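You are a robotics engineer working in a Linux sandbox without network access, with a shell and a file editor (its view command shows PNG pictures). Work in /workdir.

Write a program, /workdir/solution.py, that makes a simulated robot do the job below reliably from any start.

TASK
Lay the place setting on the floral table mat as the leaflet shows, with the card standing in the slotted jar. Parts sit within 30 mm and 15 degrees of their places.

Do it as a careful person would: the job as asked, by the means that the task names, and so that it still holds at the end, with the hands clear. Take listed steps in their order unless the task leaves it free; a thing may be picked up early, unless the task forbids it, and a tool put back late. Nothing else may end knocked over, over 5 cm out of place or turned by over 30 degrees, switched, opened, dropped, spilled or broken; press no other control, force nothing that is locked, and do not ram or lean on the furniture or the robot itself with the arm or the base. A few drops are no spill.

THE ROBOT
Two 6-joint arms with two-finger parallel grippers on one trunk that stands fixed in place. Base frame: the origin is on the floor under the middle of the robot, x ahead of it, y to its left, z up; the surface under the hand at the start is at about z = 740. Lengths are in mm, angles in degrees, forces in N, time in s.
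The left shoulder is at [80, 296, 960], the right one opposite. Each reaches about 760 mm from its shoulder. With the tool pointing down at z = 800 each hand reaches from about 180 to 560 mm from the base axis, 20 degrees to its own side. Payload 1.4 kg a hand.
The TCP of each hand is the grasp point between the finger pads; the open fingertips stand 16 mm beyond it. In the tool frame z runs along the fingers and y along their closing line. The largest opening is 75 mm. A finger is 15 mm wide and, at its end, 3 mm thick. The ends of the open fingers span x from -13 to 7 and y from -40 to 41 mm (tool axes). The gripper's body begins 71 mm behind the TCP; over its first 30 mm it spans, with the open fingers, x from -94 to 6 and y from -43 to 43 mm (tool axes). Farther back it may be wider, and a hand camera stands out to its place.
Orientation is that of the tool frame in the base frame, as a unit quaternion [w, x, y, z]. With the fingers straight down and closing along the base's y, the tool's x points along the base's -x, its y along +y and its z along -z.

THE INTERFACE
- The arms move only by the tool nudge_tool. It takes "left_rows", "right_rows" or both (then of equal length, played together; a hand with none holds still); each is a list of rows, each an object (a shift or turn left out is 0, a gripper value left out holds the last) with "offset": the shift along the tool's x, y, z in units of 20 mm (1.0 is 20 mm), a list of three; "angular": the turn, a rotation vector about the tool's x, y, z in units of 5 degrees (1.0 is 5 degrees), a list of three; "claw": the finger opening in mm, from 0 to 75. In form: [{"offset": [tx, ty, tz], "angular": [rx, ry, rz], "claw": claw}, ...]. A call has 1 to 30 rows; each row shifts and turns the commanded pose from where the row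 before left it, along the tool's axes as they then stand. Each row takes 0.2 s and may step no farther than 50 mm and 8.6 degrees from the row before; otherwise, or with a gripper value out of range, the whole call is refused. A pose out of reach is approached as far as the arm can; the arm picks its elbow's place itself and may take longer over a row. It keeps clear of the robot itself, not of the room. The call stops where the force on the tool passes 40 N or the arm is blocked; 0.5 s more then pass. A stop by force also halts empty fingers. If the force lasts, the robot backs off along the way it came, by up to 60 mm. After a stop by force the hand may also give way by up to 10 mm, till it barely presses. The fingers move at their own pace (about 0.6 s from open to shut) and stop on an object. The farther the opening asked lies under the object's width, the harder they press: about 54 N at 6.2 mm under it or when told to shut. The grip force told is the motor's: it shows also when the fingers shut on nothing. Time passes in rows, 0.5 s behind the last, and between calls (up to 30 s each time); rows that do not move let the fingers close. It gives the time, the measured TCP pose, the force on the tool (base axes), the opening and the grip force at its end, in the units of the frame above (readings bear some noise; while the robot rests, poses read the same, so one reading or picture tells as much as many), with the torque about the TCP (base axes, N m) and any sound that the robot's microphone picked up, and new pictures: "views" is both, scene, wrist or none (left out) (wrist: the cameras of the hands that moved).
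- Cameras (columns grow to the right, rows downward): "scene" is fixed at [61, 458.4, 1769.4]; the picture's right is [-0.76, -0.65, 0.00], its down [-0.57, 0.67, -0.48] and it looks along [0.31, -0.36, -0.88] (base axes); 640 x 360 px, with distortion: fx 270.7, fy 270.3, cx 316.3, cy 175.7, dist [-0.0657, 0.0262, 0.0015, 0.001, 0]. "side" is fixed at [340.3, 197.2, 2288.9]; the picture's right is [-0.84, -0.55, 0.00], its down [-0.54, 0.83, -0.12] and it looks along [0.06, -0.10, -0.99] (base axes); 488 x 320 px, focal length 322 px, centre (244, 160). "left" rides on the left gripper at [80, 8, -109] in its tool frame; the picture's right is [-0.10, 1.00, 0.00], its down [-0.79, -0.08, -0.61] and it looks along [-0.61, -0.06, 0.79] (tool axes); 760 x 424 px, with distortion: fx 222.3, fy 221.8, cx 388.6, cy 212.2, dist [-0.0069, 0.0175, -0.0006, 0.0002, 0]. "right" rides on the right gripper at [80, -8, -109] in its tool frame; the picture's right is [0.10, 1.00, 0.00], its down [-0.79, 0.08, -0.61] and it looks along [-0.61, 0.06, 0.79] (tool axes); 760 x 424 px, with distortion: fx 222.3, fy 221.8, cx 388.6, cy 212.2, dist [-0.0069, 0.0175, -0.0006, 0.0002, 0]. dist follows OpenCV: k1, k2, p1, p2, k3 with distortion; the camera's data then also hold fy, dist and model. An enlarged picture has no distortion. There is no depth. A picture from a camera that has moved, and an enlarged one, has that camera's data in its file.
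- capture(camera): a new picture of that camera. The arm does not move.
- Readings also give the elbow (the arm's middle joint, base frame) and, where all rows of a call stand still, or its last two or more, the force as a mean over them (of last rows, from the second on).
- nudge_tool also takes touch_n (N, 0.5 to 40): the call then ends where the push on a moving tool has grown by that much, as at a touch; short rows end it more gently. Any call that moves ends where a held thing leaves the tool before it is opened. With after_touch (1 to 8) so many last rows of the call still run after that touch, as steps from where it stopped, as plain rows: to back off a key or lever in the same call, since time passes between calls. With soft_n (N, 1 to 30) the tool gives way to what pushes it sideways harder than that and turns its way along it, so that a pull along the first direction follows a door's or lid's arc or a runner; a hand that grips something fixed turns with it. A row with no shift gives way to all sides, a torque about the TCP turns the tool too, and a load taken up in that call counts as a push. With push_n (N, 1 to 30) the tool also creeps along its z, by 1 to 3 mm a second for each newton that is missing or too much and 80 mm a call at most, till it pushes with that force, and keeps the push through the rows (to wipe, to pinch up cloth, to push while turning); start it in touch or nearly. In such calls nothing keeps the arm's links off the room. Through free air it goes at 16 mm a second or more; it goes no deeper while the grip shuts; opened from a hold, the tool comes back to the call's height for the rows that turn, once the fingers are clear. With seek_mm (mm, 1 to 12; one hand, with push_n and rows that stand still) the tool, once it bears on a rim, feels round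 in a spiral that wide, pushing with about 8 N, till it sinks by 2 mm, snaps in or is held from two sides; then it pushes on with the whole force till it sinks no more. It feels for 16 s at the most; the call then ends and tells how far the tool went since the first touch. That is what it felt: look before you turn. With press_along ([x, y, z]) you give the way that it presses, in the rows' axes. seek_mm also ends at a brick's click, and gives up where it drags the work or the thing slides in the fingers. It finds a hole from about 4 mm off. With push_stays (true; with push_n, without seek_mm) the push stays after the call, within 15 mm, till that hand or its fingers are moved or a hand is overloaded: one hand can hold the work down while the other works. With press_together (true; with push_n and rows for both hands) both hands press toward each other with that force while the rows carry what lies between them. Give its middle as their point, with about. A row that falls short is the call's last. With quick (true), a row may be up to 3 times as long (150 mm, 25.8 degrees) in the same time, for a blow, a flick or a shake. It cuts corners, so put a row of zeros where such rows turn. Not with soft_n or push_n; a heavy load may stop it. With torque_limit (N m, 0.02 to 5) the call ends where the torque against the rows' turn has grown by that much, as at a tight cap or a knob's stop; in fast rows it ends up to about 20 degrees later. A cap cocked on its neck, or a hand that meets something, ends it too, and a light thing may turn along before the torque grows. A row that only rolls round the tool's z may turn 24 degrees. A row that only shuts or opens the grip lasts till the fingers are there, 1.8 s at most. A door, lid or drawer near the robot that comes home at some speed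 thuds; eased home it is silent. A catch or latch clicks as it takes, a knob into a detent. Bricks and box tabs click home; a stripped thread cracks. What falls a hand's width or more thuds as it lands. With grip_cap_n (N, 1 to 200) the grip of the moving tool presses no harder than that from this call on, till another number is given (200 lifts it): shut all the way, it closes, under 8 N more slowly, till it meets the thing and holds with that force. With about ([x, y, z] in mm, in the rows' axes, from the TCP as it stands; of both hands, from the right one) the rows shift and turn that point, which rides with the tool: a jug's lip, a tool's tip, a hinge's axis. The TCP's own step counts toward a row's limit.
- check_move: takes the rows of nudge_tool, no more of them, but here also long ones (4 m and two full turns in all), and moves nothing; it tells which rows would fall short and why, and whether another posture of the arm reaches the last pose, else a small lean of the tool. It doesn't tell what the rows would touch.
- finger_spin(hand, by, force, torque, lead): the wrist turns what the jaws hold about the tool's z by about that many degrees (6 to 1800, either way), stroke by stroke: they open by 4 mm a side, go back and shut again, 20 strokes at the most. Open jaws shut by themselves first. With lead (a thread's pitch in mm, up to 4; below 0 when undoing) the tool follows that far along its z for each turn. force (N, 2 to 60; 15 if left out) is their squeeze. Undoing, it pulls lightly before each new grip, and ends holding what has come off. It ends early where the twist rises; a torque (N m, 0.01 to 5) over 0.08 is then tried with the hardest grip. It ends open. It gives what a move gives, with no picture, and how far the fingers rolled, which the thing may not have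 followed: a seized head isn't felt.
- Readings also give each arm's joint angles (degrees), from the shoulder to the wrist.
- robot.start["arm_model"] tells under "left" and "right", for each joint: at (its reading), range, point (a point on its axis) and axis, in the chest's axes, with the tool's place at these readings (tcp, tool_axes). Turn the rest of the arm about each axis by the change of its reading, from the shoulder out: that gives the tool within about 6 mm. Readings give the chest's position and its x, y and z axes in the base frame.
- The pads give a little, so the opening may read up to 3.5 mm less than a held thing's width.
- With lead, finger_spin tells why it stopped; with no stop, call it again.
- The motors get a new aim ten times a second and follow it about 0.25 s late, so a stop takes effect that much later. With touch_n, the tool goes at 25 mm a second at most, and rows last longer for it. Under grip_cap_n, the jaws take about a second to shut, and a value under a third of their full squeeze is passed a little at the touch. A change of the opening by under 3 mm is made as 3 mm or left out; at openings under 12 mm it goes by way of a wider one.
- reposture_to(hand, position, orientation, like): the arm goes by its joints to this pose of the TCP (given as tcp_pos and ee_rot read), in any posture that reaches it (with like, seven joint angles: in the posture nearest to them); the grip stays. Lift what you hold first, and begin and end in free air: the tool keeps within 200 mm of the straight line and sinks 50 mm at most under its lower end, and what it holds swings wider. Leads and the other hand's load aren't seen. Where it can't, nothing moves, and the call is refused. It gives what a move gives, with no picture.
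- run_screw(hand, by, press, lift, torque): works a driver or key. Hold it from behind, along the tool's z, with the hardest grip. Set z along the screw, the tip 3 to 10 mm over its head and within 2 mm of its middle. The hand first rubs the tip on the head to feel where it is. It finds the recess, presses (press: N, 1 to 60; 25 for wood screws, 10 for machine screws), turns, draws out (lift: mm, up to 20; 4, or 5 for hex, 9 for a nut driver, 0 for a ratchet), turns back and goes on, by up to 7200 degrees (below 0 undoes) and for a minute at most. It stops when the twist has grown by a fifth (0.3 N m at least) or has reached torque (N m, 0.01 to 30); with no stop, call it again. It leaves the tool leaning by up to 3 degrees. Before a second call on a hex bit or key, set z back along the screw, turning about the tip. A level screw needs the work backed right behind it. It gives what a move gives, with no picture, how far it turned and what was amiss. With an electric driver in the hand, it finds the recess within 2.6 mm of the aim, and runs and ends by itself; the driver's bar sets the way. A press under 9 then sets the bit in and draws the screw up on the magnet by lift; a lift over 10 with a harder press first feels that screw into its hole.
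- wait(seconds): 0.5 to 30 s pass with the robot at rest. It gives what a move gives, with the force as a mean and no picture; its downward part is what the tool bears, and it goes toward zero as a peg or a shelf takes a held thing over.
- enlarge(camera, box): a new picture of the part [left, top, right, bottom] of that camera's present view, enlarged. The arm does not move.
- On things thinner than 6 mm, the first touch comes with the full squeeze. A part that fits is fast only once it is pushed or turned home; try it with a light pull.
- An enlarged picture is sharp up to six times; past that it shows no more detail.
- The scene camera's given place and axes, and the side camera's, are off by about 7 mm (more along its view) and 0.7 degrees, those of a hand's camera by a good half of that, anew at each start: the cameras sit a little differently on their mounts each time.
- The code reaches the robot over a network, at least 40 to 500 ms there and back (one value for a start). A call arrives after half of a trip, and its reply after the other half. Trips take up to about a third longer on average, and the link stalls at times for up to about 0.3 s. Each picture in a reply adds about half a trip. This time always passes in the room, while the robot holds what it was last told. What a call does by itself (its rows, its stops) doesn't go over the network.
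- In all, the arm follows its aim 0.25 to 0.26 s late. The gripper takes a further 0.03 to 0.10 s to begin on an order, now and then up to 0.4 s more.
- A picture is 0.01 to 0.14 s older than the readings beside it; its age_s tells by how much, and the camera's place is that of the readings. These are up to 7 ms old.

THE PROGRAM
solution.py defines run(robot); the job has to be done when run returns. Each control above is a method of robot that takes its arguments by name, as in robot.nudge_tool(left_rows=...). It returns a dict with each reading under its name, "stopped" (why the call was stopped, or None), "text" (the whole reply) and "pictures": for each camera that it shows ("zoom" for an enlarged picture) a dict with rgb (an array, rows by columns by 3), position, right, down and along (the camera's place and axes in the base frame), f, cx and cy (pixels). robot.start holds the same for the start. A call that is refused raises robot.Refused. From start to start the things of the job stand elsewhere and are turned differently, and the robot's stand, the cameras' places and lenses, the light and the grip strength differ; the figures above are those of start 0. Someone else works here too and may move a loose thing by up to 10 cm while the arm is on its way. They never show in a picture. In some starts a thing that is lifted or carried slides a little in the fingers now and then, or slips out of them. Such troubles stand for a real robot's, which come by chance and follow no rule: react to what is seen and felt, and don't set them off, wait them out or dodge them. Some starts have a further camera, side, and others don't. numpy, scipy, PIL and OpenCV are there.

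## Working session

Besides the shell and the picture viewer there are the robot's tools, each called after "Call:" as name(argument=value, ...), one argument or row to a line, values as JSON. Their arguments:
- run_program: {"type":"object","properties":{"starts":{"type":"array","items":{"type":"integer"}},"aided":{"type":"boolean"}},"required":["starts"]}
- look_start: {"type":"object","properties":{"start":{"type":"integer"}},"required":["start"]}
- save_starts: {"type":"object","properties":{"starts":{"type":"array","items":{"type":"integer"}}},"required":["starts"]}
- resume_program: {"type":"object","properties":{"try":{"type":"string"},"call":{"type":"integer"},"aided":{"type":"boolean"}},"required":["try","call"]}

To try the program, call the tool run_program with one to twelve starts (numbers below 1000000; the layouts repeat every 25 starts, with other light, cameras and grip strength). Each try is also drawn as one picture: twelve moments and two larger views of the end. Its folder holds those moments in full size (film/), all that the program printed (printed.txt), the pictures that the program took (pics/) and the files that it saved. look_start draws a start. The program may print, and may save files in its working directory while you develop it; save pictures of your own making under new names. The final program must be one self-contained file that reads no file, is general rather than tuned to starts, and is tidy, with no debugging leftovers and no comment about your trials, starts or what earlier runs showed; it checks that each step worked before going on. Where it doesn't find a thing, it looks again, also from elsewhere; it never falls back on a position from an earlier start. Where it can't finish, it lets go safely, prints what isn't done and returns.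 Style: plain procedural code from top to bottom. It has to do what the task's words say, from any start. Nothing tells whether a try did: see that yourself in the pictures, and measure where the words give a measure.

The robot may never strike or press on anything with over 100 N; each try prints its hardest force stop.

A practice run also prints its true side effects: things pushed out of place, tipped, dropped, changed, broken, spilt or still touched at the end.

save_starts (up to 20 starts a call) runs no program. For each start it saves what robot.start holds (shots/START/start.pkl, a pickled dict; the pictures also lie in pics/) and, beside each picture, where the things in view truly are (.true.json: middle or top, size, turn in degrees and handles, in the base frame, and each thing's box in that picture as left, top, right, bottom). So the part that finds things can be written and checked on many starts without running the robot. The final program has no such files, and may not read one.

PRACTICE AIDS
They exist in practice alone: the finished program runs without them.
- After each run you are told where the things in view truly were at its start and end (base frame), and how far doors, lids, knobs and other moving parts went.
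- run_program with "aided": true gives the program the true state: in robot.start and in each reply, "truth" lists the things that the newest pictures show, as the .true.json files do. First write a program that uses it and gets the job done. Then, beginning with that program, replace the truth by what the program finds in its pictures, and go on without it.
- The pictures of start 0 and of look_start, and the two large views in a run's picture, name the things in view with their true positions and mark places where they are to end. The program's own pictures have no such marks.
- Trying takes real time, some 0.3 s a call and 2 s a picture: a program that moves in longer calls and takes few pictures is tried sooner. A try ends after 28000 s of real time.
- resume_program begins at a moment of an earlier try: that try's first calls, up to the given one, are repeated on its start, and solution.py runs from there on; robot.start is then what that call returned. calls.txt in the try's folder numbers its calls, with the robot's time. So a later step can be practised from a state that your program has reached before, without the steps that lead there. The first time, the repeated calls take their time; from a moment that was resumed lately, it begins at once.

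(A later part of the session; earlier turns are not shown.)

```bash
cd /workdir; cp -r src src_good2; cat src/10_base.py src/20_room.py src/30_motion.py
```

```text
"""Lay the place setting on the floral mat in the order and at the places that the leaflet shows.

Lengths are in mm and angles in degrees. Poses are 4 x 4 matrices in the base frame, alone or stacked.
A thing's frame has its origin at the middle of its underside, with z up and x along its heading.
"""
from types import SimpleNamespace

import cv2
import numpy as np
from numpy.linalg import inv, norm
from scipy.ndimage import map_coordinates
from scipy.optimize import least_squares, minimize
from scipy.spatial.transform import Rotation

HANDS = ("left", "right")
TABLE = 740.0
MAT_TOP = TABLE + 5
MAT_HALF = np.array([175.0, 230.0])
MAT_LINE = np.array([166.6, 221.0])

# The leaflet's steps: place of each part on the mat (away from the diner, to the left, up).
PLACES = {
    "big plate": (-20, 0, 0),
    "small plate": (-20, 0, 4),
    "bowl": (-20, 0, 8),
    "spoon": (-50, -180, 0),
    "fork": (-48, 180, 0),
    "glass": (120, -170, 0),
    "jar": (120, 170, 0),
    "card": (120, 170, 30),
}
PLATES = ("big plate", "small plate")
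CUTLERY = ("spoon", "fork")
MASS = {"big plate": 0.62, "small plate": 0.35, "bowl": 0.25, "fork": 0.03, "spoon": 0.03, "glass": 0.2, "jar": 0.08,
        "card": 0.0}

TIME_LIMIT = 2700

S = SimpleNamespace()


class Unfinished(Exception):
    """A step could not be done."""


# ---------------------------------------------------------------- poses

def turn(axis, degrees):
    angle = np.radians(np.asarray(degrees, float))
    pose = np.zeros(angle.shape + (4, 4))
    i, j = (axis + 1) % 3, (axis + 2) % 3
    pose[..., axis, axis] = pose[..., 3, 3] = 1
    pose[..., i, i] = pose[..., j, j] = np.cos(angle)
    pose[..., j, i], pose[..., i, j] = np.sin(angle), -np.sin(angle)
    return pose


def shift(x, y, z):
    offset = np.stack(np.broadcast_arrays(x, y, z), -1)
    pose = np.tile(np.eye(4), offset.shape[:-1] + (1, 1))
    pose[..., :3, 3] = offset
    return pose


def standing(x, y, z, yaw=0.0):
    return shift(x, y, z) @ turn(2, yaw)


def from_vector(vector):
    """The pose of a shift followed by a rotation vector."""
    pose = shift(*vector[:3])
    pose[:3, :3] = Rotation.from_rotvec(vector[3:6], degrees=True).as_matrix()
    return pose


def to_vector(pose):
    return np.r_[pose[:3, 3], Rotation.from_matrix(pose[:3, :3]).as_rotvec(degrees=True)]


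def apply(pose, points):
    return np.asarray(points, float) @ np.swapaxes(pose[..., :3, :3], -1, -2) + pose[..., None, :3, 3]


def yaw_of(pose):
    return np.degrees(np.arctan2(pose[1, 0], pose[0, 0]))


def wrap(angle, period=360):
    return (angle + period / 2) % period - period / 2


def apart(a, b):
    """The level distance between two poses."""
    return norm(a[..., :2, 3] - b[..., :2, 3], axis=-1)


def grid(*axes):
    return np.stack(np.meshgrid(*axes, indexing="ij"), -1).reshape(-1, len(axes)).astype(float)


def ring(radius, z=0.0, count=36):
    angle = np.linspace(0, 2 * np.pi, count, endpoint=False)
    return np.c_[radius * np.cos(angle), radius * np.sin(angle), np.full(count, z)]


def between(a, b, step):
    """Poses on the straight way from a to b, at most step mm and step / 5 degrees apart."""
    rotation = to_vector(inv(a) @ b)[3:]
    count = int(np.ceil(max(norm(b[:3, 3] - a[:3, 3]) / step, 5 * norm(rotation) / step, 1)))
    return np.array([shift(*(t * (b - a)[:3, 3])) @ a @ from_vector(np.r_[0, 0, 0, t * rotation])
                     for t in np.linspace(0, 1, count + 1)[1:]])


# ---------------------------------------------------------------- arm model

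SIDE = {"left": 1, "right": -1}
LINKS = ((2, (20, 0, 0)), (1, (0, 0, 264)), (1, (-60, 0, 245)), (1, (0, 0, 74)), (0, (0, 0, 0)), (2, (44, 0, 166.3)))
JOINT_LOW = np.array([-125, -45, 27, -85, -85, -115])
JOINT_HIGH = np.array([125, 112, 152, 85, 85, 115])
ARM_WEIGHTS = ((1, 1.2, (0, 0, -132)), (2, 1.0, (30, 0, -122)), (3, 0.8, (0, 0, -18)), (5, 0.8, (-35, 0, -100)))
SERVO_GIVE = np.degrees(1 / np.array([80, 80, 80, 10, 10, 10]))
SERVO_FRICTION = np.array([0.12, 0.38, 0.15, 0.25, 0.2, 0.18])

# What the motors do not tell: joint offsets, pose of the arm's foot, pose of the camera on the hand, sag.
ERROR_MEAN = np.r_[np.zeros(10), -1.1, np.zeros(7), 0.04, 0.04, 0.2, 0.6]
ERROR_SPREAD = np.r_[0.6, 0.6, 0.6, 3, 2.5, 3, 3, 4, 3, 0.3, 0.4, 0.2, 3, 3, 4, 0.3, 0.3, 0.1, 0.02, 0.04, 0.2, 0.4]
BACKLASH = np.array([0, 0.01, 0.01, 0.15, 0.08, 0.08])
# The other joints make up for an offset of the wrist's pitch, as if the foot stood so far forward per degree.
FOOT_PER_PITCH = 4.15


def foot(hand, error=None):
    pose = shift(60, 300 * SIDE[hand], 960)
    return pose if error is None else pose @ shift(FOOT_PER_PITCH * error[3], 0, 0) @ from_vector(error[6:12])


def chain(joints):
    """The frame at the end of each link, from the arm's foot."""
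    frames = [np.eye(4)]
    for index, (axis, length) in enumerate(LINKS):
        frames.append(frames[-1] @ turn(axis, joints[..., index]) @ shift(*length))
    return frames[1:]


def solve_joints(tool):
    """Joint angles for a tool pose given from the arm's foot. Out of reach the elbow comes out straight."""
    wrist = tool[..., :3, 3] - 44 * tool[..., :3, 0] - 166.3 * tool[..., :3, 2]
    swing = np.degrees(np.arctan2(wrist[..., 1], wrist[..., 0]))
    local = turn(2, -swing) @ tool
    pitch = np.arctan2(local[..., 0, 2], local[..., 2, 2]) % (2 * np.pi)
    out = np.hypot(wrist[..., 0], wrist[..., 1]) - 20 - 74 * np.sin(pitch)
    up = wrist[..., 2] - 74 * np.cos(pitch)
    upper, fore = 264, np.hypot(60, 245)
    bend = np.arccos(np.clip((out ** 2 + up ** 2 - upper ** 2 - fore ** 2) / (2 * upper * fore), -1, 1))
    shoulder = np.arctan2(out, up) - np.arctan2(fore * np.sin(bend), upper + fore * np.cos(bend))
    elbow = bend + np.arctan2(60, 245)
    lean = -np.arcsin(np.clip(local[..., 1, 2], -1, 1))
    roll = np.arctan2(local[..., 1, 0], local[..., 1, 1])
    return np.degrees(np.stack([np.radians(swing), shoulder, elbow, pitch - shoulder - elbow, lean, roll], -1))


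def weight_torque(frames, weights):
    """The torque on each joint from weights, each given as the link that bears it, its mass and its centre."""
    torque = np.zeros(frames[-1].shape[:-2] + (6,))
    for link, mass, centre in weights:
        for index in range(1, link + 1):
            lever = (frames[link] @ np.r_[centre, 1])[..., :3] - frames[index - 1][..., :3, 3]
            axis = frames[index][..., :3, LINKS[index][0]]
            torque[..., index] += 9.81e-3 * mass * (axis[..., 1] * lever[..., 0] - axis[..., 0] * lever[..., 1])
    return torque


def load_weights(hand):
    if S.load is None or S.load.hand != hand:
        return ()
    return ((5, MASS[S.load.name], S.load.pose[:3, 3]),)


def joint_error(hand, joints, error):
    """True minus read joint angles: offset, sag under the weight of arm and load, and play."""
    torque = weight_torque(chain(joints), ARM_WEIGHTS + load_weights(hand))
    return error[:6] + np.r_[0, error[18:22], 0.2] * torque + BACKLASH * np.tanh(torque / 0.05)


def shortfall(joints, error):
    """A nearly straight arm reaches less far than the shift of its foot would give: this as a change of the joints."""
    swing, shoulder, elbow = np.moveaxis(np.radians(joints[..., :3]), -1, 0)
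    half = np.maximum(elbow - np.arctan2(60, 245), 0.1) / 2
    along = FOOT_PER_PITCH * error[3] * np.cos(swing) * np.sin(shoulder + half) / 516
    reach = np.cos(half - along * np.sin(half) / (np.sin(half) ** 2 + 0.005)) - along
    return np.degrees(np.arccos(np.minimum(reach, 1)) - half)[..., None] * (0, -1, 2, -1, 0, 0)


def true_frames(hand, joints, error):
    return [foot(hand, error) @ frame for frame in chain(joints + joint_error(hand, joints, error) + shortfall(joints, error))]


def true_tool(hand, joints, error=None):
    """Where the tool really is at these read joint angles."""
    error = S.error[hand] if error is None else error
    return true_frames(hand, joints, error)[-1]


def true_camera(hand, joints, error=None):
    error = S.error[hand] if error is None else error
    return true_tool(hand, joints, error) @ from_vector(error[12:18]) @ S.mount[hand]


def joints_for(hand, tool):
    """The read joint angles at which the tool really has this pose."""
    error = S.error[hand]
    true = solve_joints(inv(foot(hand, error)) @ tool)
    joints = nominal = true - joint_error(hand, true, error)
    for _ in range(8):
        joints = nominal - shortfall(joints, error)
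    return joints


def joint_margin(hand, joints):
    low = JOINT_LOW + (0, 0, 1.4 * abs(S.error[hand][3]), 0, 0, 0)
    return np.minimum(joints - low, JOINT_HIGH - joints).min(-1)


# ---------------------------------------------------------------- shapes and clearance

PLATFORM_FRONT = 165.0
# Round things: a profile of (radius, height) and its half thickness.
PROFILES = {
    "big plate": (((0, 2), (88, 2), (133, 18)), 2),
    "small plate": (((0, 2), (68, 2), (103, 18)), 2),
    "big riser": (((0, 15), (52, 15)), 15),
    "small riser": (((0, 15), (42, 15)), 15),
    "bowl": (((0, 3), (26, 3), (47, 24), (58, 46), (64, 65)), 2.5),
    "glass": (((0, 2), (29, 2), (29, 50), (29, 98)), 2),
    "jar": (((0, 20), (0, 22)), 23),
}
# Other things: boxes from their low to their high corner.
BOXES = {
    "fork": (((-97, -6.5, 0), (30, 6.5, 13)), ((30, -13, 0), (98, 13, 10))),
    "spoon": (((-96, -6.5, 0), (32, 6.5, 13)), ((32, -20, 0), (97, 20, 12))),
    "card": (((-1, -40, 0), (1, 40, 55)),),
    "block": (((-20, -50, 0), (20, 50, 20)),),
    "rest": (((-50, -85, 0), (50, 85, 8)), ((-50, -85, 0), (50, -60, 18)), ((-50, 60, 0), (50, 85, 18))),
    "mat": (((-175, -230, -5), (175, 230, 0)),),
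    "table": (((-220, -625, -40), (480, 625, 0)),),
    "trunk": (((-110, -436, 798), (PLATFORM_FRONT, 436, 862)), ((-110, -100, 0), (110, 100, 800))),
    "walls": (((-900, 640, -900), (900, 999, 900)), ((495, -999, -900), (999, 999, 900))),
    "unseen": (((-400, -700, 0), (500, 700, 110)), ((205, -320, 0), (500, 320, 280))),
    "leaflet": (((0, -210, 0), (300, 210, 265)),),
}
SUPPORTS = ("table", "mat")
# What a part may stand on or in, and how far above that thing's underside.
STANDS = {"big plate": {"big riser": 30}, "small plate": {"small riser": 30, "big plate": 4}, "bowl": {"small plate": 4},
          "card": {"block": 7, "jar": 30}}
STACKS = ((*PLATES, "bowl", "big riser", "small riser"), ("jar", "card", "block"))
LEAFLET_LEAN = 27.0
FAR = 40.0


def bounds(name):
    """The low and the high corner of a thing, in its own frame."""
    if name in PROFILES:
        (radius, height), thickness = PROFILES[name][0][-1], PROFILES[name][1]
        return np.array([-radius - thickness, -radius - thickness, 0]), np.array([radius, radius, height]) + thickness
    return np.min(BOXES[name], axis=(0, 1)), np.max(BOXES[name], axis=(0, 1))


def distance_to(name, local):
    """Distance to a thing from points in its own frame; negative inside it and under a rim."""
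    if name in PROFILES:
        profile, thickness = PROFILES[name]
        radius, height = np.hypot(local[..., 0], local[..., 1]), local[..., 2]
        nearest = np.inf
        for (r0, z0), (r1, z1) in zip(profile, profile[1:] + ((profile[-1][0], thickness - 0.1),)):
            t = np.clip(((radius - r0) * (r1 - r0) + (height - z0) * (z1 - z0)) / ((r1 - r0) ** 2 + (z1 - z0) ** 2), 0, 1)
            nearest = np.minimum(nearest, np.hypot(radius - r0 - t * (r1 - r0), height - z0 - t * (z1 - z0)))
        under = (radius < profile[-1][0]) & (height > 0) & (height < np.interp(radius, *zip(*profile)))
        return np.where(under, -nearest, nearest) - thickness
    beyond = [np.maximum(np.array(low) - local, local - np.array(high)) for low, high in BOXES[name]]
    if name == "leaflet":
        beyond[0][..., 0] = -local @ turn(1, LEAFLET_LEAN)[:3, 0]
    return np.min([norm(np.maximum(b, 0), axis=-1) + np.minimum(b.max(-1), 0) for b in beyond], axis=0)


def surface_points(name):
    """Points that outline a thing, in its own frame."""
    if name == "jar":
        return np.vstack([ring(15, 0, 8), ring(23, 21, 12), ring(15, 43, 8)])
    if name in PROFILES:
        profile, thickness = PROFILES[name]
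        return np.vstack([ring(r + thickness, max(z - thickness, 0), 8 + int(r / 4)) for r, z in profile[1:]])
    return np.vstack([grid(*[np.linspace(a, b, 2 + int((b - a) / 25)) for a, b in zip(low, high)])
                      for low, high in BOXES[name]])


def finger_points(opening, side):
    outline = np.array([(7, 16), (-4, 16), (7, 6), (-12, 6), (7, -5), (-21, -5), (7, -17), (-29, -17), (7, -30),
                        (-40, -30), (7, -43), (-25, -43), (-58, -43), (7, -57), (-25, -57), (-60, -57), (-94, -52)])
    inner = np.full(len(outline), opening / 2)
    return np.vstack([np.c_[outline[:, 0], side * y, outline[:, 1]] for y in (inner, inner + 3 + 0.3 * (16 - outline[:, 1]))])


def fingertips(opening):
    points = np.vstack([finger_points(opening, side) for side in (-1, 1)])
    return points[points[:, 2] == points[:, 2].max()]


def hand_balls(opening):
    """The hand as balls (x, y, z, radius) in the tool frame; away from the fingertips they include a margin."""
    fingers = np.vstack([finger_points(opening, side) for side in (-1, 1)])
    rail = grid((-91, -60, -28, 3), (-42, -14, 14, 42), (-68, -84))
    rest = [(-44, 0, -110, 34), (-44, 0, -140, 34), (-44, 0, -170, 36), (-82, 0, -98, 16),
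            (10, 0, -124, 14), (35, 0, -124, 14), (60, 0, -124, 14), (86, 0, -116, 18)]
    return np.vstack([np.c_[fingers, np.clip(-fingers[:, 2] / 30, 0, 2)], np.c_[rail, np.full(len(rail), 5)], rest])


def arm_balls(hand, joints, opening):
    """Centres and radii of balls round the hand, what it holds, the wrist and the forearm."""
    frames = true_frames(hand, joints, S.error[hand])
    balls = hand_balls(opening)
    if S.load and S.load.hand == hand:
        points = apply(S.load.pose, surface_points(S.load.name))
        balls = np.vstack([balls, np.c_[points, np.zeros(len(points))]])
    elbow, wrist = frames[1][..., None, :3, 3], frames[2][..., None, :3, 3]
    forearm = elbow + np.array([0, 0.3, 0.55, 0.8, 1])[:, None] * (wrist - elbow)
    centres = [apply(frames[5], balls[:, :3]), apply(frames[3], [(-58, 0, 0), (35, 0, -35)]), forearm]
    return np.concatenate(centres, -2), np.r_[balls[:, 3], 50, 34, 55, 50, 45, 45, 48]


def room_distance(points, names, radii=0.0):
    """Distance from balls to the named things, up to FAR."""
    radii = np.broadcast_to(radii, points.shape[:-1])
    nearest = np.full(points.shape[:-1], FAR)
    for name in names:
        low, high = bounds(name)
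        local = (points - S.things[name][:3, 3]) @ S.things[name][:3, :3]
        near = (np.abs(local - (low + high) / 2) - (high - low) / 2).max(-1) < FAR + radii
        nearest[near] = np.minimum(nearest[near], distance_to(name, local[near]) - radii[near])
    return nearest


def all_but(*names):
    return [name for name in S.things if name not in names]


def ground(point):
    """The height of the mat or the table under a point."""
    return MAT_TOP if (np.abs(apply(inv(S.things["mat"]), [point])[0, :2]) < MAT_HALF).all() else TABLE


def clearance(hand, joints, opening, names):
    """How far the arm stays from the named things and from the other arm."""
    centres, radii = arm_balls(hand, joints, opening)
    other = HANDS[hand == "left"]
    others, sizes = arm_balls(other, parked(other), 0)
    big, large = radii > 20, sizes > 20
    gaps = norm(centres[..., big, None, :] - others[large], axis=-1) - radii[big, None] - sizes[large]
    return np.minimum(room_distance(centres, names, radii).min(-1), gaps.min((-1, -2), initial=np.inf) - 40)


# ---------------------------------------------------------------- moving

def parked(hand):
    return np.array([25.0 * SIDE[hand], -12, 108, 72, 0, 0])


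def read_joints(hand):
    """The joint angles that belong to the last read tool pose."""
    w, x, y, z = S.reading[hand + "_ee_rot"]
    tool = shift(*S.reading[hand + "_tcp_pos"])
    tool[:3, :3] = Rotation.from_quat([x, y, z, w]).as_matrix()
    return solve_joints(inv(foot(hand)) @ tool)


def tool_now(hand):
    return true_tool(hand, read_joints(hand))


def opening_now(hand):
    return max(S.reading[hand + "_opening"], 0.0)


def sag(hand, joints):
    """By how much the load pulls the joints from their command."""
    return SERVO_GIVE * weight_torque(chain(joints), load_weights(hand))


def regain(hand):
    """After a stop, make the command known again by ordering the pose that holds the hand where it is."""
    for each in HANDS:
        S.aim[each] = S.command[each] = read_joints(each)
    command = S.aim[hand] - sag(hand, S.aim[hand])
    pose = foot(hand) @ chain(command)[-1]
    try:
        S.reading = S.robot.reposture_to(hand=hand, position=pose[:3, 3].tolist(), like=list(S.reading[hand + "_joint angles"]),
                                         orientation=np.roll(Rotation.from_matrix(pose[:3, :3]).as_quat(), 1).tolist())
        S.command[hand] = command
    except S.robot.Refused:
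        pass


def send(hand, rows, **options):
    """Play rows on one hand. False if the arm was stopped."""
    for first in range(0, len(rows), 30):
        S.reading = S.robot.nudge_tool(**{hand + "_rows": rows[first:first + 30]}, **options)
        if S.reading["stopped"]:
            regain(hand)
            return False
    return True


def follow(hand, joints, opening=None, trim=0.0, **options):
    """Go through these joint angles. The command makes up for the load and for friction, and ends with the trim."""
    joints = np.vstack([S.aim[hand], joints])
    slack = [S.slack[hand]]
    for step in np.diff(joints, axis=0):
        slack.append(np.clip(slack[-1] + 2 * step, -SERVO_FRICTION, SERVO_FRICTION))
    commands = joints - sag(hand, joints) + slack
    blend = np.minimum(np.arange(len(joints)) / min(len(joints) - 1, 3), 1)[:, None]
    commands += (1 - blend) * (S.command[hand] - commands[0]) + blend * trim
    corners = chain(commands)[-1]
    poses = np.concatenate([corners[:1]] + [between(a, b, 42) for a, b in zip(corners, corners[1:])])
    steps = [to_vector(step) for step in inv(poses[:-1]) @ poses[1:]]
    rows = [{"offset": (step[:3] / 20).tolist(), "angular": (step[3:] / 5).tolist()} for step in steps]
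    if opening is not None:
        rows[0]["claw"] = float(opening)
    S.aim[hand], S.command[hand], S.slack[hand], S.trim[hand] = joints[-1], commands[-1], slack[-1], trim
    return send(hand, rows, **options)


def stay(hand, rows, trim=0.0):
    return follow(hand, np.tile(S.aim[hand], (rows, 1)), trim=trim)


def aim_miss(hand):
    """Where the aim lies from the tool: shift and turn in the tool's axes."""
    return to_vector(inv(tool_now(hand)) @ true_tool(hand, S.aim[hand]))


def settle(hand, tolerance=1.5, tries=4):
    """Take up what the soft joints leave between the aim and the tool."""
    for _ in range(tries):
        miss = aim_miss(hand)
        if norm(miss[:3]) < tolerance and norm(miss[3:]) < 0.8:
            break
        behind = S.aim[hand] - read_joints(hand)
        S.slack[hand] = np.clip(S.slack[hand] + behind, -SERVO_FRICTION, SERVO_FRICTION)
        if not stay(hand, 2, np.clip(S.trim[hand] + 0.7 * behind, -4, 4)):
            return False
    return True


def glide(hand, tool, step=10, **options):
    """Move the tool straight to a true pose."""
    return follow(hand, joints_for(hand, between(true_tool(hand, S.aim[hand]), tool, step)), **options)


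def set_fingers(hand, opening, **options):
    send(hand, [{"claw": float(opening)}], **options)
    return opening_now(hand)


def joint_line(a, b):
    return np.linspace(a, b, 2 + int(np.abs(b - a).max() / 1.5))


def paced(path):
    """Joint angles along a path in steps that fit one row; slower, and gentle at the ends, with a load."""
    poses = chain(path)[-1]
    steps = np.array([to_vector(step) for step in inv(poses[:-1]) @ poses[1:]])
    rows = np.r_[0, np.cumsum(np.maximum(norm(steps[:, :3], axis=1) / 38, norm(steps[:, 3:], axis=1) / 7.6))]
    share = np.linspace(0, 1, int(rows[-1] * (2.2 if S.load else 1)) + 2)[1:]
    share = (1 - np.cos(np.pi * share)) / 2 if S.load else share
    return np.stack([np.interp(share * rows[-1], rows, joint) for joint in path.T], -1)


def raised(hand, joints, height):
    """Joint angles with the tool higher up and, where that is out of reach, nearer."""
    tool = true_tool(hand, joints)
    inward = foot(hand)[:2, 3] - tool[:2, 3]
    for back in (0, 30, 70):
        higher = joints_for(hand, shift(*(back * inward / norm(inward)), height) @ tool)
        if joint_margin(hand, higher) > 0:
            return higher
    return np.clip(higher, JOINT_LOW, JOINT_HIGH)


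def detours(hand, start, goal):
    """Postures to pass: the tool drawn back from each end to where it has the most room, and a high one between."""
    ends = []
    for joints in (start, goal):
        tool = true_tool(hand, joints)
        moves = grid((-60, -30, 0), (-40, 0, 40), (0, 30, 60))
        drawn = joints_for(hand, shift(*moves.T) @ tool @ shift(0, 0, np.array([[0], [-50]]))).reshape(-1, 6)
        drawn = np.vstack([joints, drawn[joint_margin(hand, drawn) > 0]])
        room = clearance(hand, np.linspace(joints, drawn, 5)[1:], 40, S.things)
        ends.append(drawn[np.argmax(room.sum(0) - norm(drawn - joints, axis=1) / 10)])
    vias = np.vstack([np.mean(ends, axis=0), parked(hand), S.library[hand][::40]])
    vias = vias[clearance(hand, vias, 40, S.things) > 30]
    return [(*ends, via) for via in sorted(vias, key=lambda via: norm(ends - via, axis=1).sum())[:40]]


def routes(hand, start, goal):
    """Ways between two postures, each as a list of paths: first those that keep a load level, lower before higher."""
    if S.load:
        first, last = true_tool(hand, np.array([start, goal])) @ S.load.pose
        for up, down, out in ((0, 0, 0), (25, 25, 0), (0, 0, 50), (25, 25, 50), (60, 0, 0), (0, 60, 0), (60, 60, 0),
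                              (60, 60, 50), (110, 110, 0)):
            a, b = shift(0, 0, up) @ first, shift(0, 0, down) @ last
            across = np.concatenate([a[None], between(a, b, 12)])
            across[:, 0, 3] += out * np.sin(np.linspace(0, np.pi, len(across)))
            pieces = [np.concatenate([first[None], between(first, a, 12)]), across, np.concatenate([b[None], between(b, last, 12)])]
            paths = [joints_for(hand, piece @ inv(S.load.pose)) for piece in pieces if norm(piece[0] - piece[-1]) > 0]
            if paths and joint_margin(hand, np.vstack(paths)).min() > -1:
                yield paths
    yield [joint_line(start, goal)]
    middle = np.array([(start[0] + goal[0]) / 2, 5, 90, 65, 0, 0])
    heights = ((0, 25), (25, 0), (25, 25), (0, 60), (60, 0), (60, 60), (0, 120), (120, 0), (120, 120))
    for up, down, via in [(*pair, []) for pair in heights] + [(height, height, [middle]) for height in (0, 50, 120) if not S.load]:
        corners = [start, raised(hand, start, up), *via, raised(hand, goal, down), goal]
        yield [joint_line(a, b) for a, b in zip(corners, corners[1:])]
    for first, last, via in detours(hand, start, goal) if not S.load else ():
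        corners = [start, first, via, last, goal]
        yield [joint_line(a, b) for a, b in zip(corners, corners[1:])]


def find_way(hand, start, goal, opening):
    """The first clear way between two postures, in steps of one row, or None."""
    ends = clearance(hand, np.array([start, goal]), opening, S.things)
    for paths in routes(hand, start, goal):
        checked = np.vstack(paths)
        places = chain(checked)[-1][:, :3, 3]
        needed = np.min([end - 1 + 0.15 * norm(places - places[index], axis=1) for end, index in zip(ends, (0, -1))], axis=0)
        if (clearance(hand, checked, opening, S.things) >= np.minimum(needed, 14 if S.load else 18)).all():
            return np.vstack([paced(path) for path in paths])
    return None


def travel(hand, goal, opening=None):
    """Take the hand to these joint angles and let it come to rest, with the other hand out of the way."""
    other = HANDS[hand == "left"]
    if S.working == other:
        park(other)
    S.working = hand
    way = find_way(hand, S.aim[hand], goal, max(opening_now(hand), opening or 0))
    if way is None or not follow(hand, np.vstack([way, [goal] * 4]), opening):
        return False
    if norm(aim_miss(hand)[:3]) > 15:
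        regain(hand)
        return follow(hand, paced(joint_line(S.aim[hand], goal))) and norm(aim_miss(hand)[:3]) < 15
    return True


def park(hand):
    S.working = None
    for _ in range(3):
        if np.abs(S.aim[hand] - parked(hand)).max() < 1 or travel(hand, parked(hand)):
            break
        follow(hand, paced(joint_line(S.aim[hand], raised(hand, S.aim[hand], 40))))
    S.working = None
```

```bash
cd /workdir; cat src/40_camera.py src/45_look.py
```

```text
# ---------------------------------------------------------------- cameras

def given_pose(picture):
    pose = shift(*picture["position"])
    pose[:3, :3] = Rotation.from_matrix(np.c_[picture["right"], picture["down"], picture["along"]]).as_matrix()
    return pose


def to_pixels(lens, local):
    """Pixel coordinates of points given in the camera's frame."""
    depth = np.maximum(local[..., 2], 1.0)
    x, y = np.clip(local[..., 0] / depth, -3, 3), np.clip(local[..., 1] / depth, -3, 3)
    k1, k2, p1, p2, k3 = lens.get("dist", np.zeros(5))
    r2 = x * x + y * y
    gain = 1 + r2 * (k1 + r2 * (k2 + r2 * k3))
    u = x * gain + 2 * p1 * x * y + p2 * (r2 + 2 * x * x)
    v = y * gain + 2 * p2 * x * y + p1 * (r2 + 2 * y * y)
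    return np.stack([lens["cx"] + lens["f"] * u, lens["cy"] + lens.get("fy", lens["f"]) * v], -1)


def project(view, points):
    return to_pixels(view.lens, (points - view.pose[:3, 3]) @ view.pose[:3, :3])


def free_mask(hand, lens, opening):
    """Which pixels the hand's own fingers and body leave free."""
    mask = np.ones(lens["rgb"].shape[:2], np.uint8)
    mount = inv(from_vector(S.error[hand][12:18]) @ S.mount[hand])
    fingers = [finger_points(opening, side) for side in (-1, 1)]
    parts = [finger[finger[:, 0] > -45] for finger in fingers] + [finger[finger[:, 2] < -35] for finger in fingers]
    for part in parts + [grid((-94, 8), (-46, 46), (-62, -87)), grid((-73, -15), (-29, 29), (-87, -125))]:
        padded = (part[:, None] + grid(*[(-1.5, 1.5)] * 3)).reshape(-1, 3)
        cv2.fillConvexPoly(mask, cv2.convexHull(to_pixels(lens, apply(mount, padded)).astype(np.int32)), 0)
    return mask


def in_mask(mask, pixels):
    u, v = np.rint(pixels[..., 0]).astype(int), np.rint(pixels[..., 1]).astype(int)
    inside = (u > 1) & (v > 1) & (u < mask.shape[1] - 2) & (v < mask.shape[0] - 2)
    return inside & (mask[np.where(inside, v, 0), np.where(inside, u, 0)] > 0)


def take_view(hand, points=None):
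    """A picture from the hand's camera, enlarged round the points if there are any."""
    if points is None:
        lens = S.robot.capture(camera=hand)["pictures"][hand]
    else:
        size = np.array(S.lens[hand]["rgb"].shape[1::-1])
        pixels = np.clip(to_pixels(S.lens[hand], apply(inv(true_camera(hand, read_joints(hand))), points)), 0, size)
        half = size * np.clip((np.ptp(pixels, axis=0) / size).max(), 1 / 6, 1) / 2
        centre = np.clip((pixels.min(0) + pixels.max(0)) / 2, half, size - half)
        box = np.r_[centre - half, centre + half].round().astype(int).tolist()
        lens = S.robot.enlarge(camera=hand, box=box)["pictures"]["zoom"]
    joints = solve_joints(inv(foot(hand)) @ given_pose(lens) @ inv(S.mount[hand]))
    return SimpleNamespace(hand=hand, lens=lens, rgb=lens["rgb"].astype(np.float32), joints=joints,
                           pose=true_camera(hand, joints), free=free_mask(hand, lens, opening_now(hand)))


def sample(image, pixels):
    """Values of an image at pixel coordinates of shape (rows, columns, 2)."""
    return cv2.remap(image, pixels.astype(np.float32), None, cv2.INTER_LINEAR, borderMode=cv2.BORDER_REPLICATE)


def posture_library(hand):
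    """A spread of postures from which to pick the ones to look from."""
    random = np.random.default_rng(0)
    joints = random.uniform([-85, -25, 44, 0, -60, -112], [85, 75, 135, 0, 60, 112], (60000, 6))
    joints[:, 3] = random.uniform(105, 195, len(joints)) - joints[:, 1] - joints[:, 2]
    joints = joints[joint_margin(hand, joints) > 0]
    tool = (foot(hand) @ chain(joints)[-1])[:, :3, 3]
    return joints[(tool[:, 2] > TABLE + 70) & (tool[:, 0] > 170) & (tool[:, 1] * SIDE[hand] > -200)]


def in_sight(hand, cameras, points):
    """For each camera pose, which of the points are in its picture and not behind the hand."""
    pixels = to_pixels(S.lens[hand], apply(inv(cameras), points))
    mask = cv2.erode(free_mask(hand, S.lens[hand], opening_now(hand)), np.ones((15, 15)), borderValue=0)
    mask[:, :70] = mask[:, -70:] = 0
    return in_mask(mask, pixels)


def go_to_cheapest(hand, cost):
    """Travel to the cheapest posture of the library that is clear and can be reached."""
    for batch in np.split(np.argsort(cost)[:1500], 5):
        postures = S.library[hand][batch[np.isfinite(cost[batch])]]
        for joints in postures[clearance(hand, postures, opening_now(hand), S.things) > 20][:3]:
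            if travel(hand, joints):
                return True
    return False


# ---------------------------------------------------------------- calibration on the mat

def mat_border(half):
    """Points along a rectangle in the mat's frame, and their outward normals."""
    points, normals = [], []
    for axis in (0, 1):
        for sign in (-1, 1):
            for t in np.linspace(-0.94, 0.94, 24):
                points.append(np.r_[np.roll([sign, t], axis) * half, 0])
                normals.append(np.r_[np.roll([sign, 0], axis), 0])
    return np.array(points), np.array(normals, float)


def paleness(view):
    """High on white and blue, low on wood and on dark things."""
    return np.log(view.rgb[..., 2] + 30)


def locate_mat(view):
    """Coarse search for the mat together with the wrist's offsets, by the mat's pale edge."""
    step = 5.0
    xs, ys = np.arange(60, 760, step), np.arange(-520, 520, step)
    floor = grid(xs, ys, [MAT_TOP]).reshape(len(xs), len(ys), 3)
    kernel = np.zeros(2 * (MAT_HALF / step).astype(int) + 9, np.float32)
    kernel[:], kernel[4:-4, 4:-4], kernel[8:-8, 8:-8] = -1, 1, 0
    pale = cv2.GaussianBlur(paleness(view), (0, 0), 1.5)
    level = np.percentile(pale[view.free > 0], 90) - 0.35
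    best = -np.inf
    for offsets in grid(*[(-6, -3, 0, 3, 6)] * 3):
        error = S.error[view.hand] + np.r_[0, 0, 0, offsets, np.zeros(16)]
        view.pose = true_camera(view.hand, view.joints, error)
        pixels = project(view, floor)
        top = np.clip(sample(pale, pixels) - level, -0.15, 0.15) * in_mask(view.free, pixels)
        score = cv2.filter2D(top.astype(np.float32), -1, kernel, borderType=cv2.BORDER_CONSTANT)
        if score.max() > best:
            best, found = score.max(), (error, floor.reshape(-1, 3)[score.argmax()])
    return found


def find_mat_line(view, mat, window):
    """Rays through the mat's blue border line, and the border points and normals that they belong to."""
    points, normals = mat_border(MAT_LINE)
    steps = np.arange(-window - 15, window + 15.1, 0.25)
    pixels = project(view, apply(mat, points[:, None] + normals[:, None] * steps[:, None]))
    red, pale = sample(np.log(view.rgb[..., 0] + 30), pixels), sample(paleness(view), pixels)
    line = np.minimum(red[:, 40:-80], red[:, 80:-40]) - red[:, 60:-60]
    line = np.minimum(line, 0.5) * (pale[:, 36:-84] - pale[:, 120:] > 0.15) * in_mask(view.free, pixels[:, 120:])
    line *= in_mask(view.free, pixels[:, 36:-84])
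    near = np.abs(np.arange(line.shape[1]) - line.argmax(1)[:, None]) <= 14
    weight = np.clip(line - line.max(1, keepdims=True) / 2, 0, None) * near
    found = np.flatnonzero(line.max(1) > 0.06)
    offsets = (weight[found] @ steps[60:-60]) / weight[found].sum(1)
    rays = apply(inv(view.pose) @ mat, points[found] + normals[found] * offsets[:, None])
    return rays / norm(rays, axis=1, keepdims=True), points[found], normals[found]


def line_misses(camera, mat, rays, points, normals):
    """By how much each ray passes the border line, in mm at a standard range."""
    local = inv(mat) @ camera
    planes = np.cross(points - local[:3, 3], normals[:, [1, 0, 2]] * (1, -1, 0))
    return 300 * ((rays @ local[:3, :3].T) * planes).sum(1) / norm(planes, axis=1)


def fit_arms(views, softness):
    """Fit the errors of the arms that took the views, and the mat's pose, to the border line."""
    hands = sorted({view.hand for view in views})

    def residuals(x):
        mat = standing(x[0], x[1], MAT_TOP, x[2])
        parts = [x[2:3] / 3]
        for hand, error in zip(hands, np.split(x[3:], len(hands))):
            own = [view for view in views if view.hand == hand]
            cameras = true_camera(hand, np.array([view.joints for view in own]), error)
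            miss = np.concatenate([line_misses(camera, mat, *view.line) for view, camera in zip(own, cameras)])
            parts += [(error - ERROR_MEAN) / ERROR_SPREAD, 0.4 * miss / (1 + (miss / softness) ** 2) ** 0.35]
        return np.concatenate(parts)

    mat = S.things["mat"]
    start = np.concatenate([mat[:2, 3], [yaw_of(mat)]] + [S.error[hand] for hand in hands])
    x = least_squares(residuals, start, x_scale=np.r_[10, 10, 1, np.tile(ERROR_SPREAD, len(hands))], max_nfev=6).x
    S.error.update(zip(hands, np.split(x[3:], len(hands))))
    S.things["mat"] = standing(x[0], x[1], MAT_TOP, x[2])
    for view in views:
        view.pose = true_camera(view.hand, view.joints)


def add_calibration_view(view, views):
    """Refit with one more view. False, with nothing changed, if the border line was not found in it."""
    before = dict(S.error), S.things["mat"]
    if not views:
        S.error[view.hand], centre = locate_mat(view)
        S.things["mat"] = shift(*centre)
    view.pose = true_camera(view.hand, view.joints)
    for window, softness in ((22, 6), (6, 2)):
        view.line = find_mat_line(view, S.things["mat"], window)
        fit_arms(views + [view], softness)
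    if (np.abs(line_misses(view.pose, S.things["mat"], *view.line)) < 2.5).sum() < 35:
        S.error, S.things["mat"] = before
        return False
    views.append(view)
    return True


def calibrate(hand):
    """Look at the mat from postures that differ as much as they can, and fit the arm's errors. Returns the views."""
    used, views = [], []
    postures = S.library[hand]
    while len(views) < 8:
        if len(used) >= 14:
            raise Unfinished(f"the {hand} camera does not find the mat")
        if len(views) < 3:
            cameras = true_camera(hand, postures)
            border = apply(S.things["mat"], mat_border(MAT_HALF * (1.05 if views else 1.25))[0][::4])
            share = in_sight(hand, cameras, border).mean(-1)
            steepness = (cameras[:, 2, 3] - MAT_TOP) / norm(cameras[:, :3, 3] - S.things["mat"][:3, 3], axis=1)
        novelty = np.min([norm((postures - old) * [1.5, 1, 1, 1.2, 1.2, 0.6], axis=1) for old in used] or [0], axis=0)
        cost = -250 * np.minimum(share, 0.8 if views else 1) - 100 * np.minimum(steepness, 0.85 if views else 1)
        cost -= np.minimum(novelty, 30 + 25 * len(views))
        if not go_to_cheapest(hand, cost):
            raise Unfinished(f"the {hand} arm cannot get a view of the mat")
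        used.append(S.aim[hand])
        add_calibration_view(take_view(hand), views)
    return views


# ---------------------------------------------------------------- looking

def sight(hand, cameras, points):
    """How well each camera pose shows each point: from 0 where it does not to 1 from steep above and close by."""
    rays = cameras[:, None, :3, 3] - points
    distance = norm(rays, axis=-1)
    steepness = np.clip(rays[..., 2] / distance / 0.85, 0, 1)
    return in_sight(hand, cameras, points) * steepness ** 2 * np.minimum(300 / distance, 1) * np.minimum(distance / 190, 1)


def hidden(eyes, points, names):
    """Which points the named things hide from each eye."""
    rays = eyes[..., None, :] - points
    rays /= norm(rays, axis=-1, keepdims=True)
    steps = np.r_[6:70:7, 70:330:20]
    return room_distance(points[:, None] + rays[..., None, :] * steps[:, None], names).min(-1) < 2


def sweep(hand, points, count):
    """Wide views from high up that between them show the points well."""
    cameras = true_camera(hand, S.library[hand])
    lowest = np.minimum(cameras[:, 2, 3] - 30, true_tool(hand, S.library[hand])[:, 2, 3])
    high = np.flatnonzero(lowest > TABLE + 135)
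    chosen = S.random.choice(high, len(high) // 3, replace=False)
    quality = sight(hand, cameras[chosen], points) ** 2
    need, views = np.ones(len(points)), []
    for _ in range(count):
        cost = np.full(len(cameras), np.inf)
        cost[chosen] = -quality @ need
        for view in views:
            cost[chosen] *= np.minimum(norm(cameras[chosen, :3, 3] - view.pose[:3, 3], axis=1) / 120, 1)
        if go_to_cheapest(hand, cost):
            views.append(take_view(hand))
            need *= 1 - 0.8 * sight(hand, views[-1].pose[None], points)[0] ** 2
    return views


def outline(name, pose, margin):
    """The corners of the box round a thing, widened by the margin."""
    low, high = bounds(name)
    return apply(pose, grid(*zip(low - (margin, margin, 0), high + (margin, margin, 0))))


def look_at(hand, name, earlier):
    """An enlarged view of a thing, from another side than the earlier views; None if the arm finds no place for it."""
    postures = S.library[hand]
    cameras = true_camera(hand, postures)
    points = apply(S.things[name], surface_points(name))
    points = points[::1 + len(points) // 16]
    centre = points.mean(0)
    cost = 150 * (1 - sight(hand, cameras, points).mean(-1)) + norm(postures - S.aim[hand], axis=1) / 15
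    cost += S.random.uniform(0, 6, len(cost))
    rays = cameras[:, :3, 3] - centre
    if name == "card":
        cost += 200 * np.maximum(0.6 - np.abs(rays @ S.things[name][:3, 0]) / norm(rays, axis=1), 0)
    for view in earlier:
        old = view.pose[:3, 3] - centre
        cost += 2 * np.maximum(32 - np.degrees(np.arccos(np.clip(rays @ old / norm(rays, axis=1) / norm(old), -1, 1))), 0)
    best = np.argsort(cost)[:300]
    blocked = hidden(cameras[best, :3, 3], points, screens(name)).mean(-1)
    cost[best] += 100 * blocked - 100
    return take_view(hand, outline(name, S.things[name], 25)) if go_to_cheapest(hand, cost) else None


def table_points(hand):
    """Points over the half of the table that is on this hand's side."""
    return apply(S.things["table"], grid(np.arange(-170, 451, 77), SIDE[hand] * np.arange(100, 601, 83), [20]))
```

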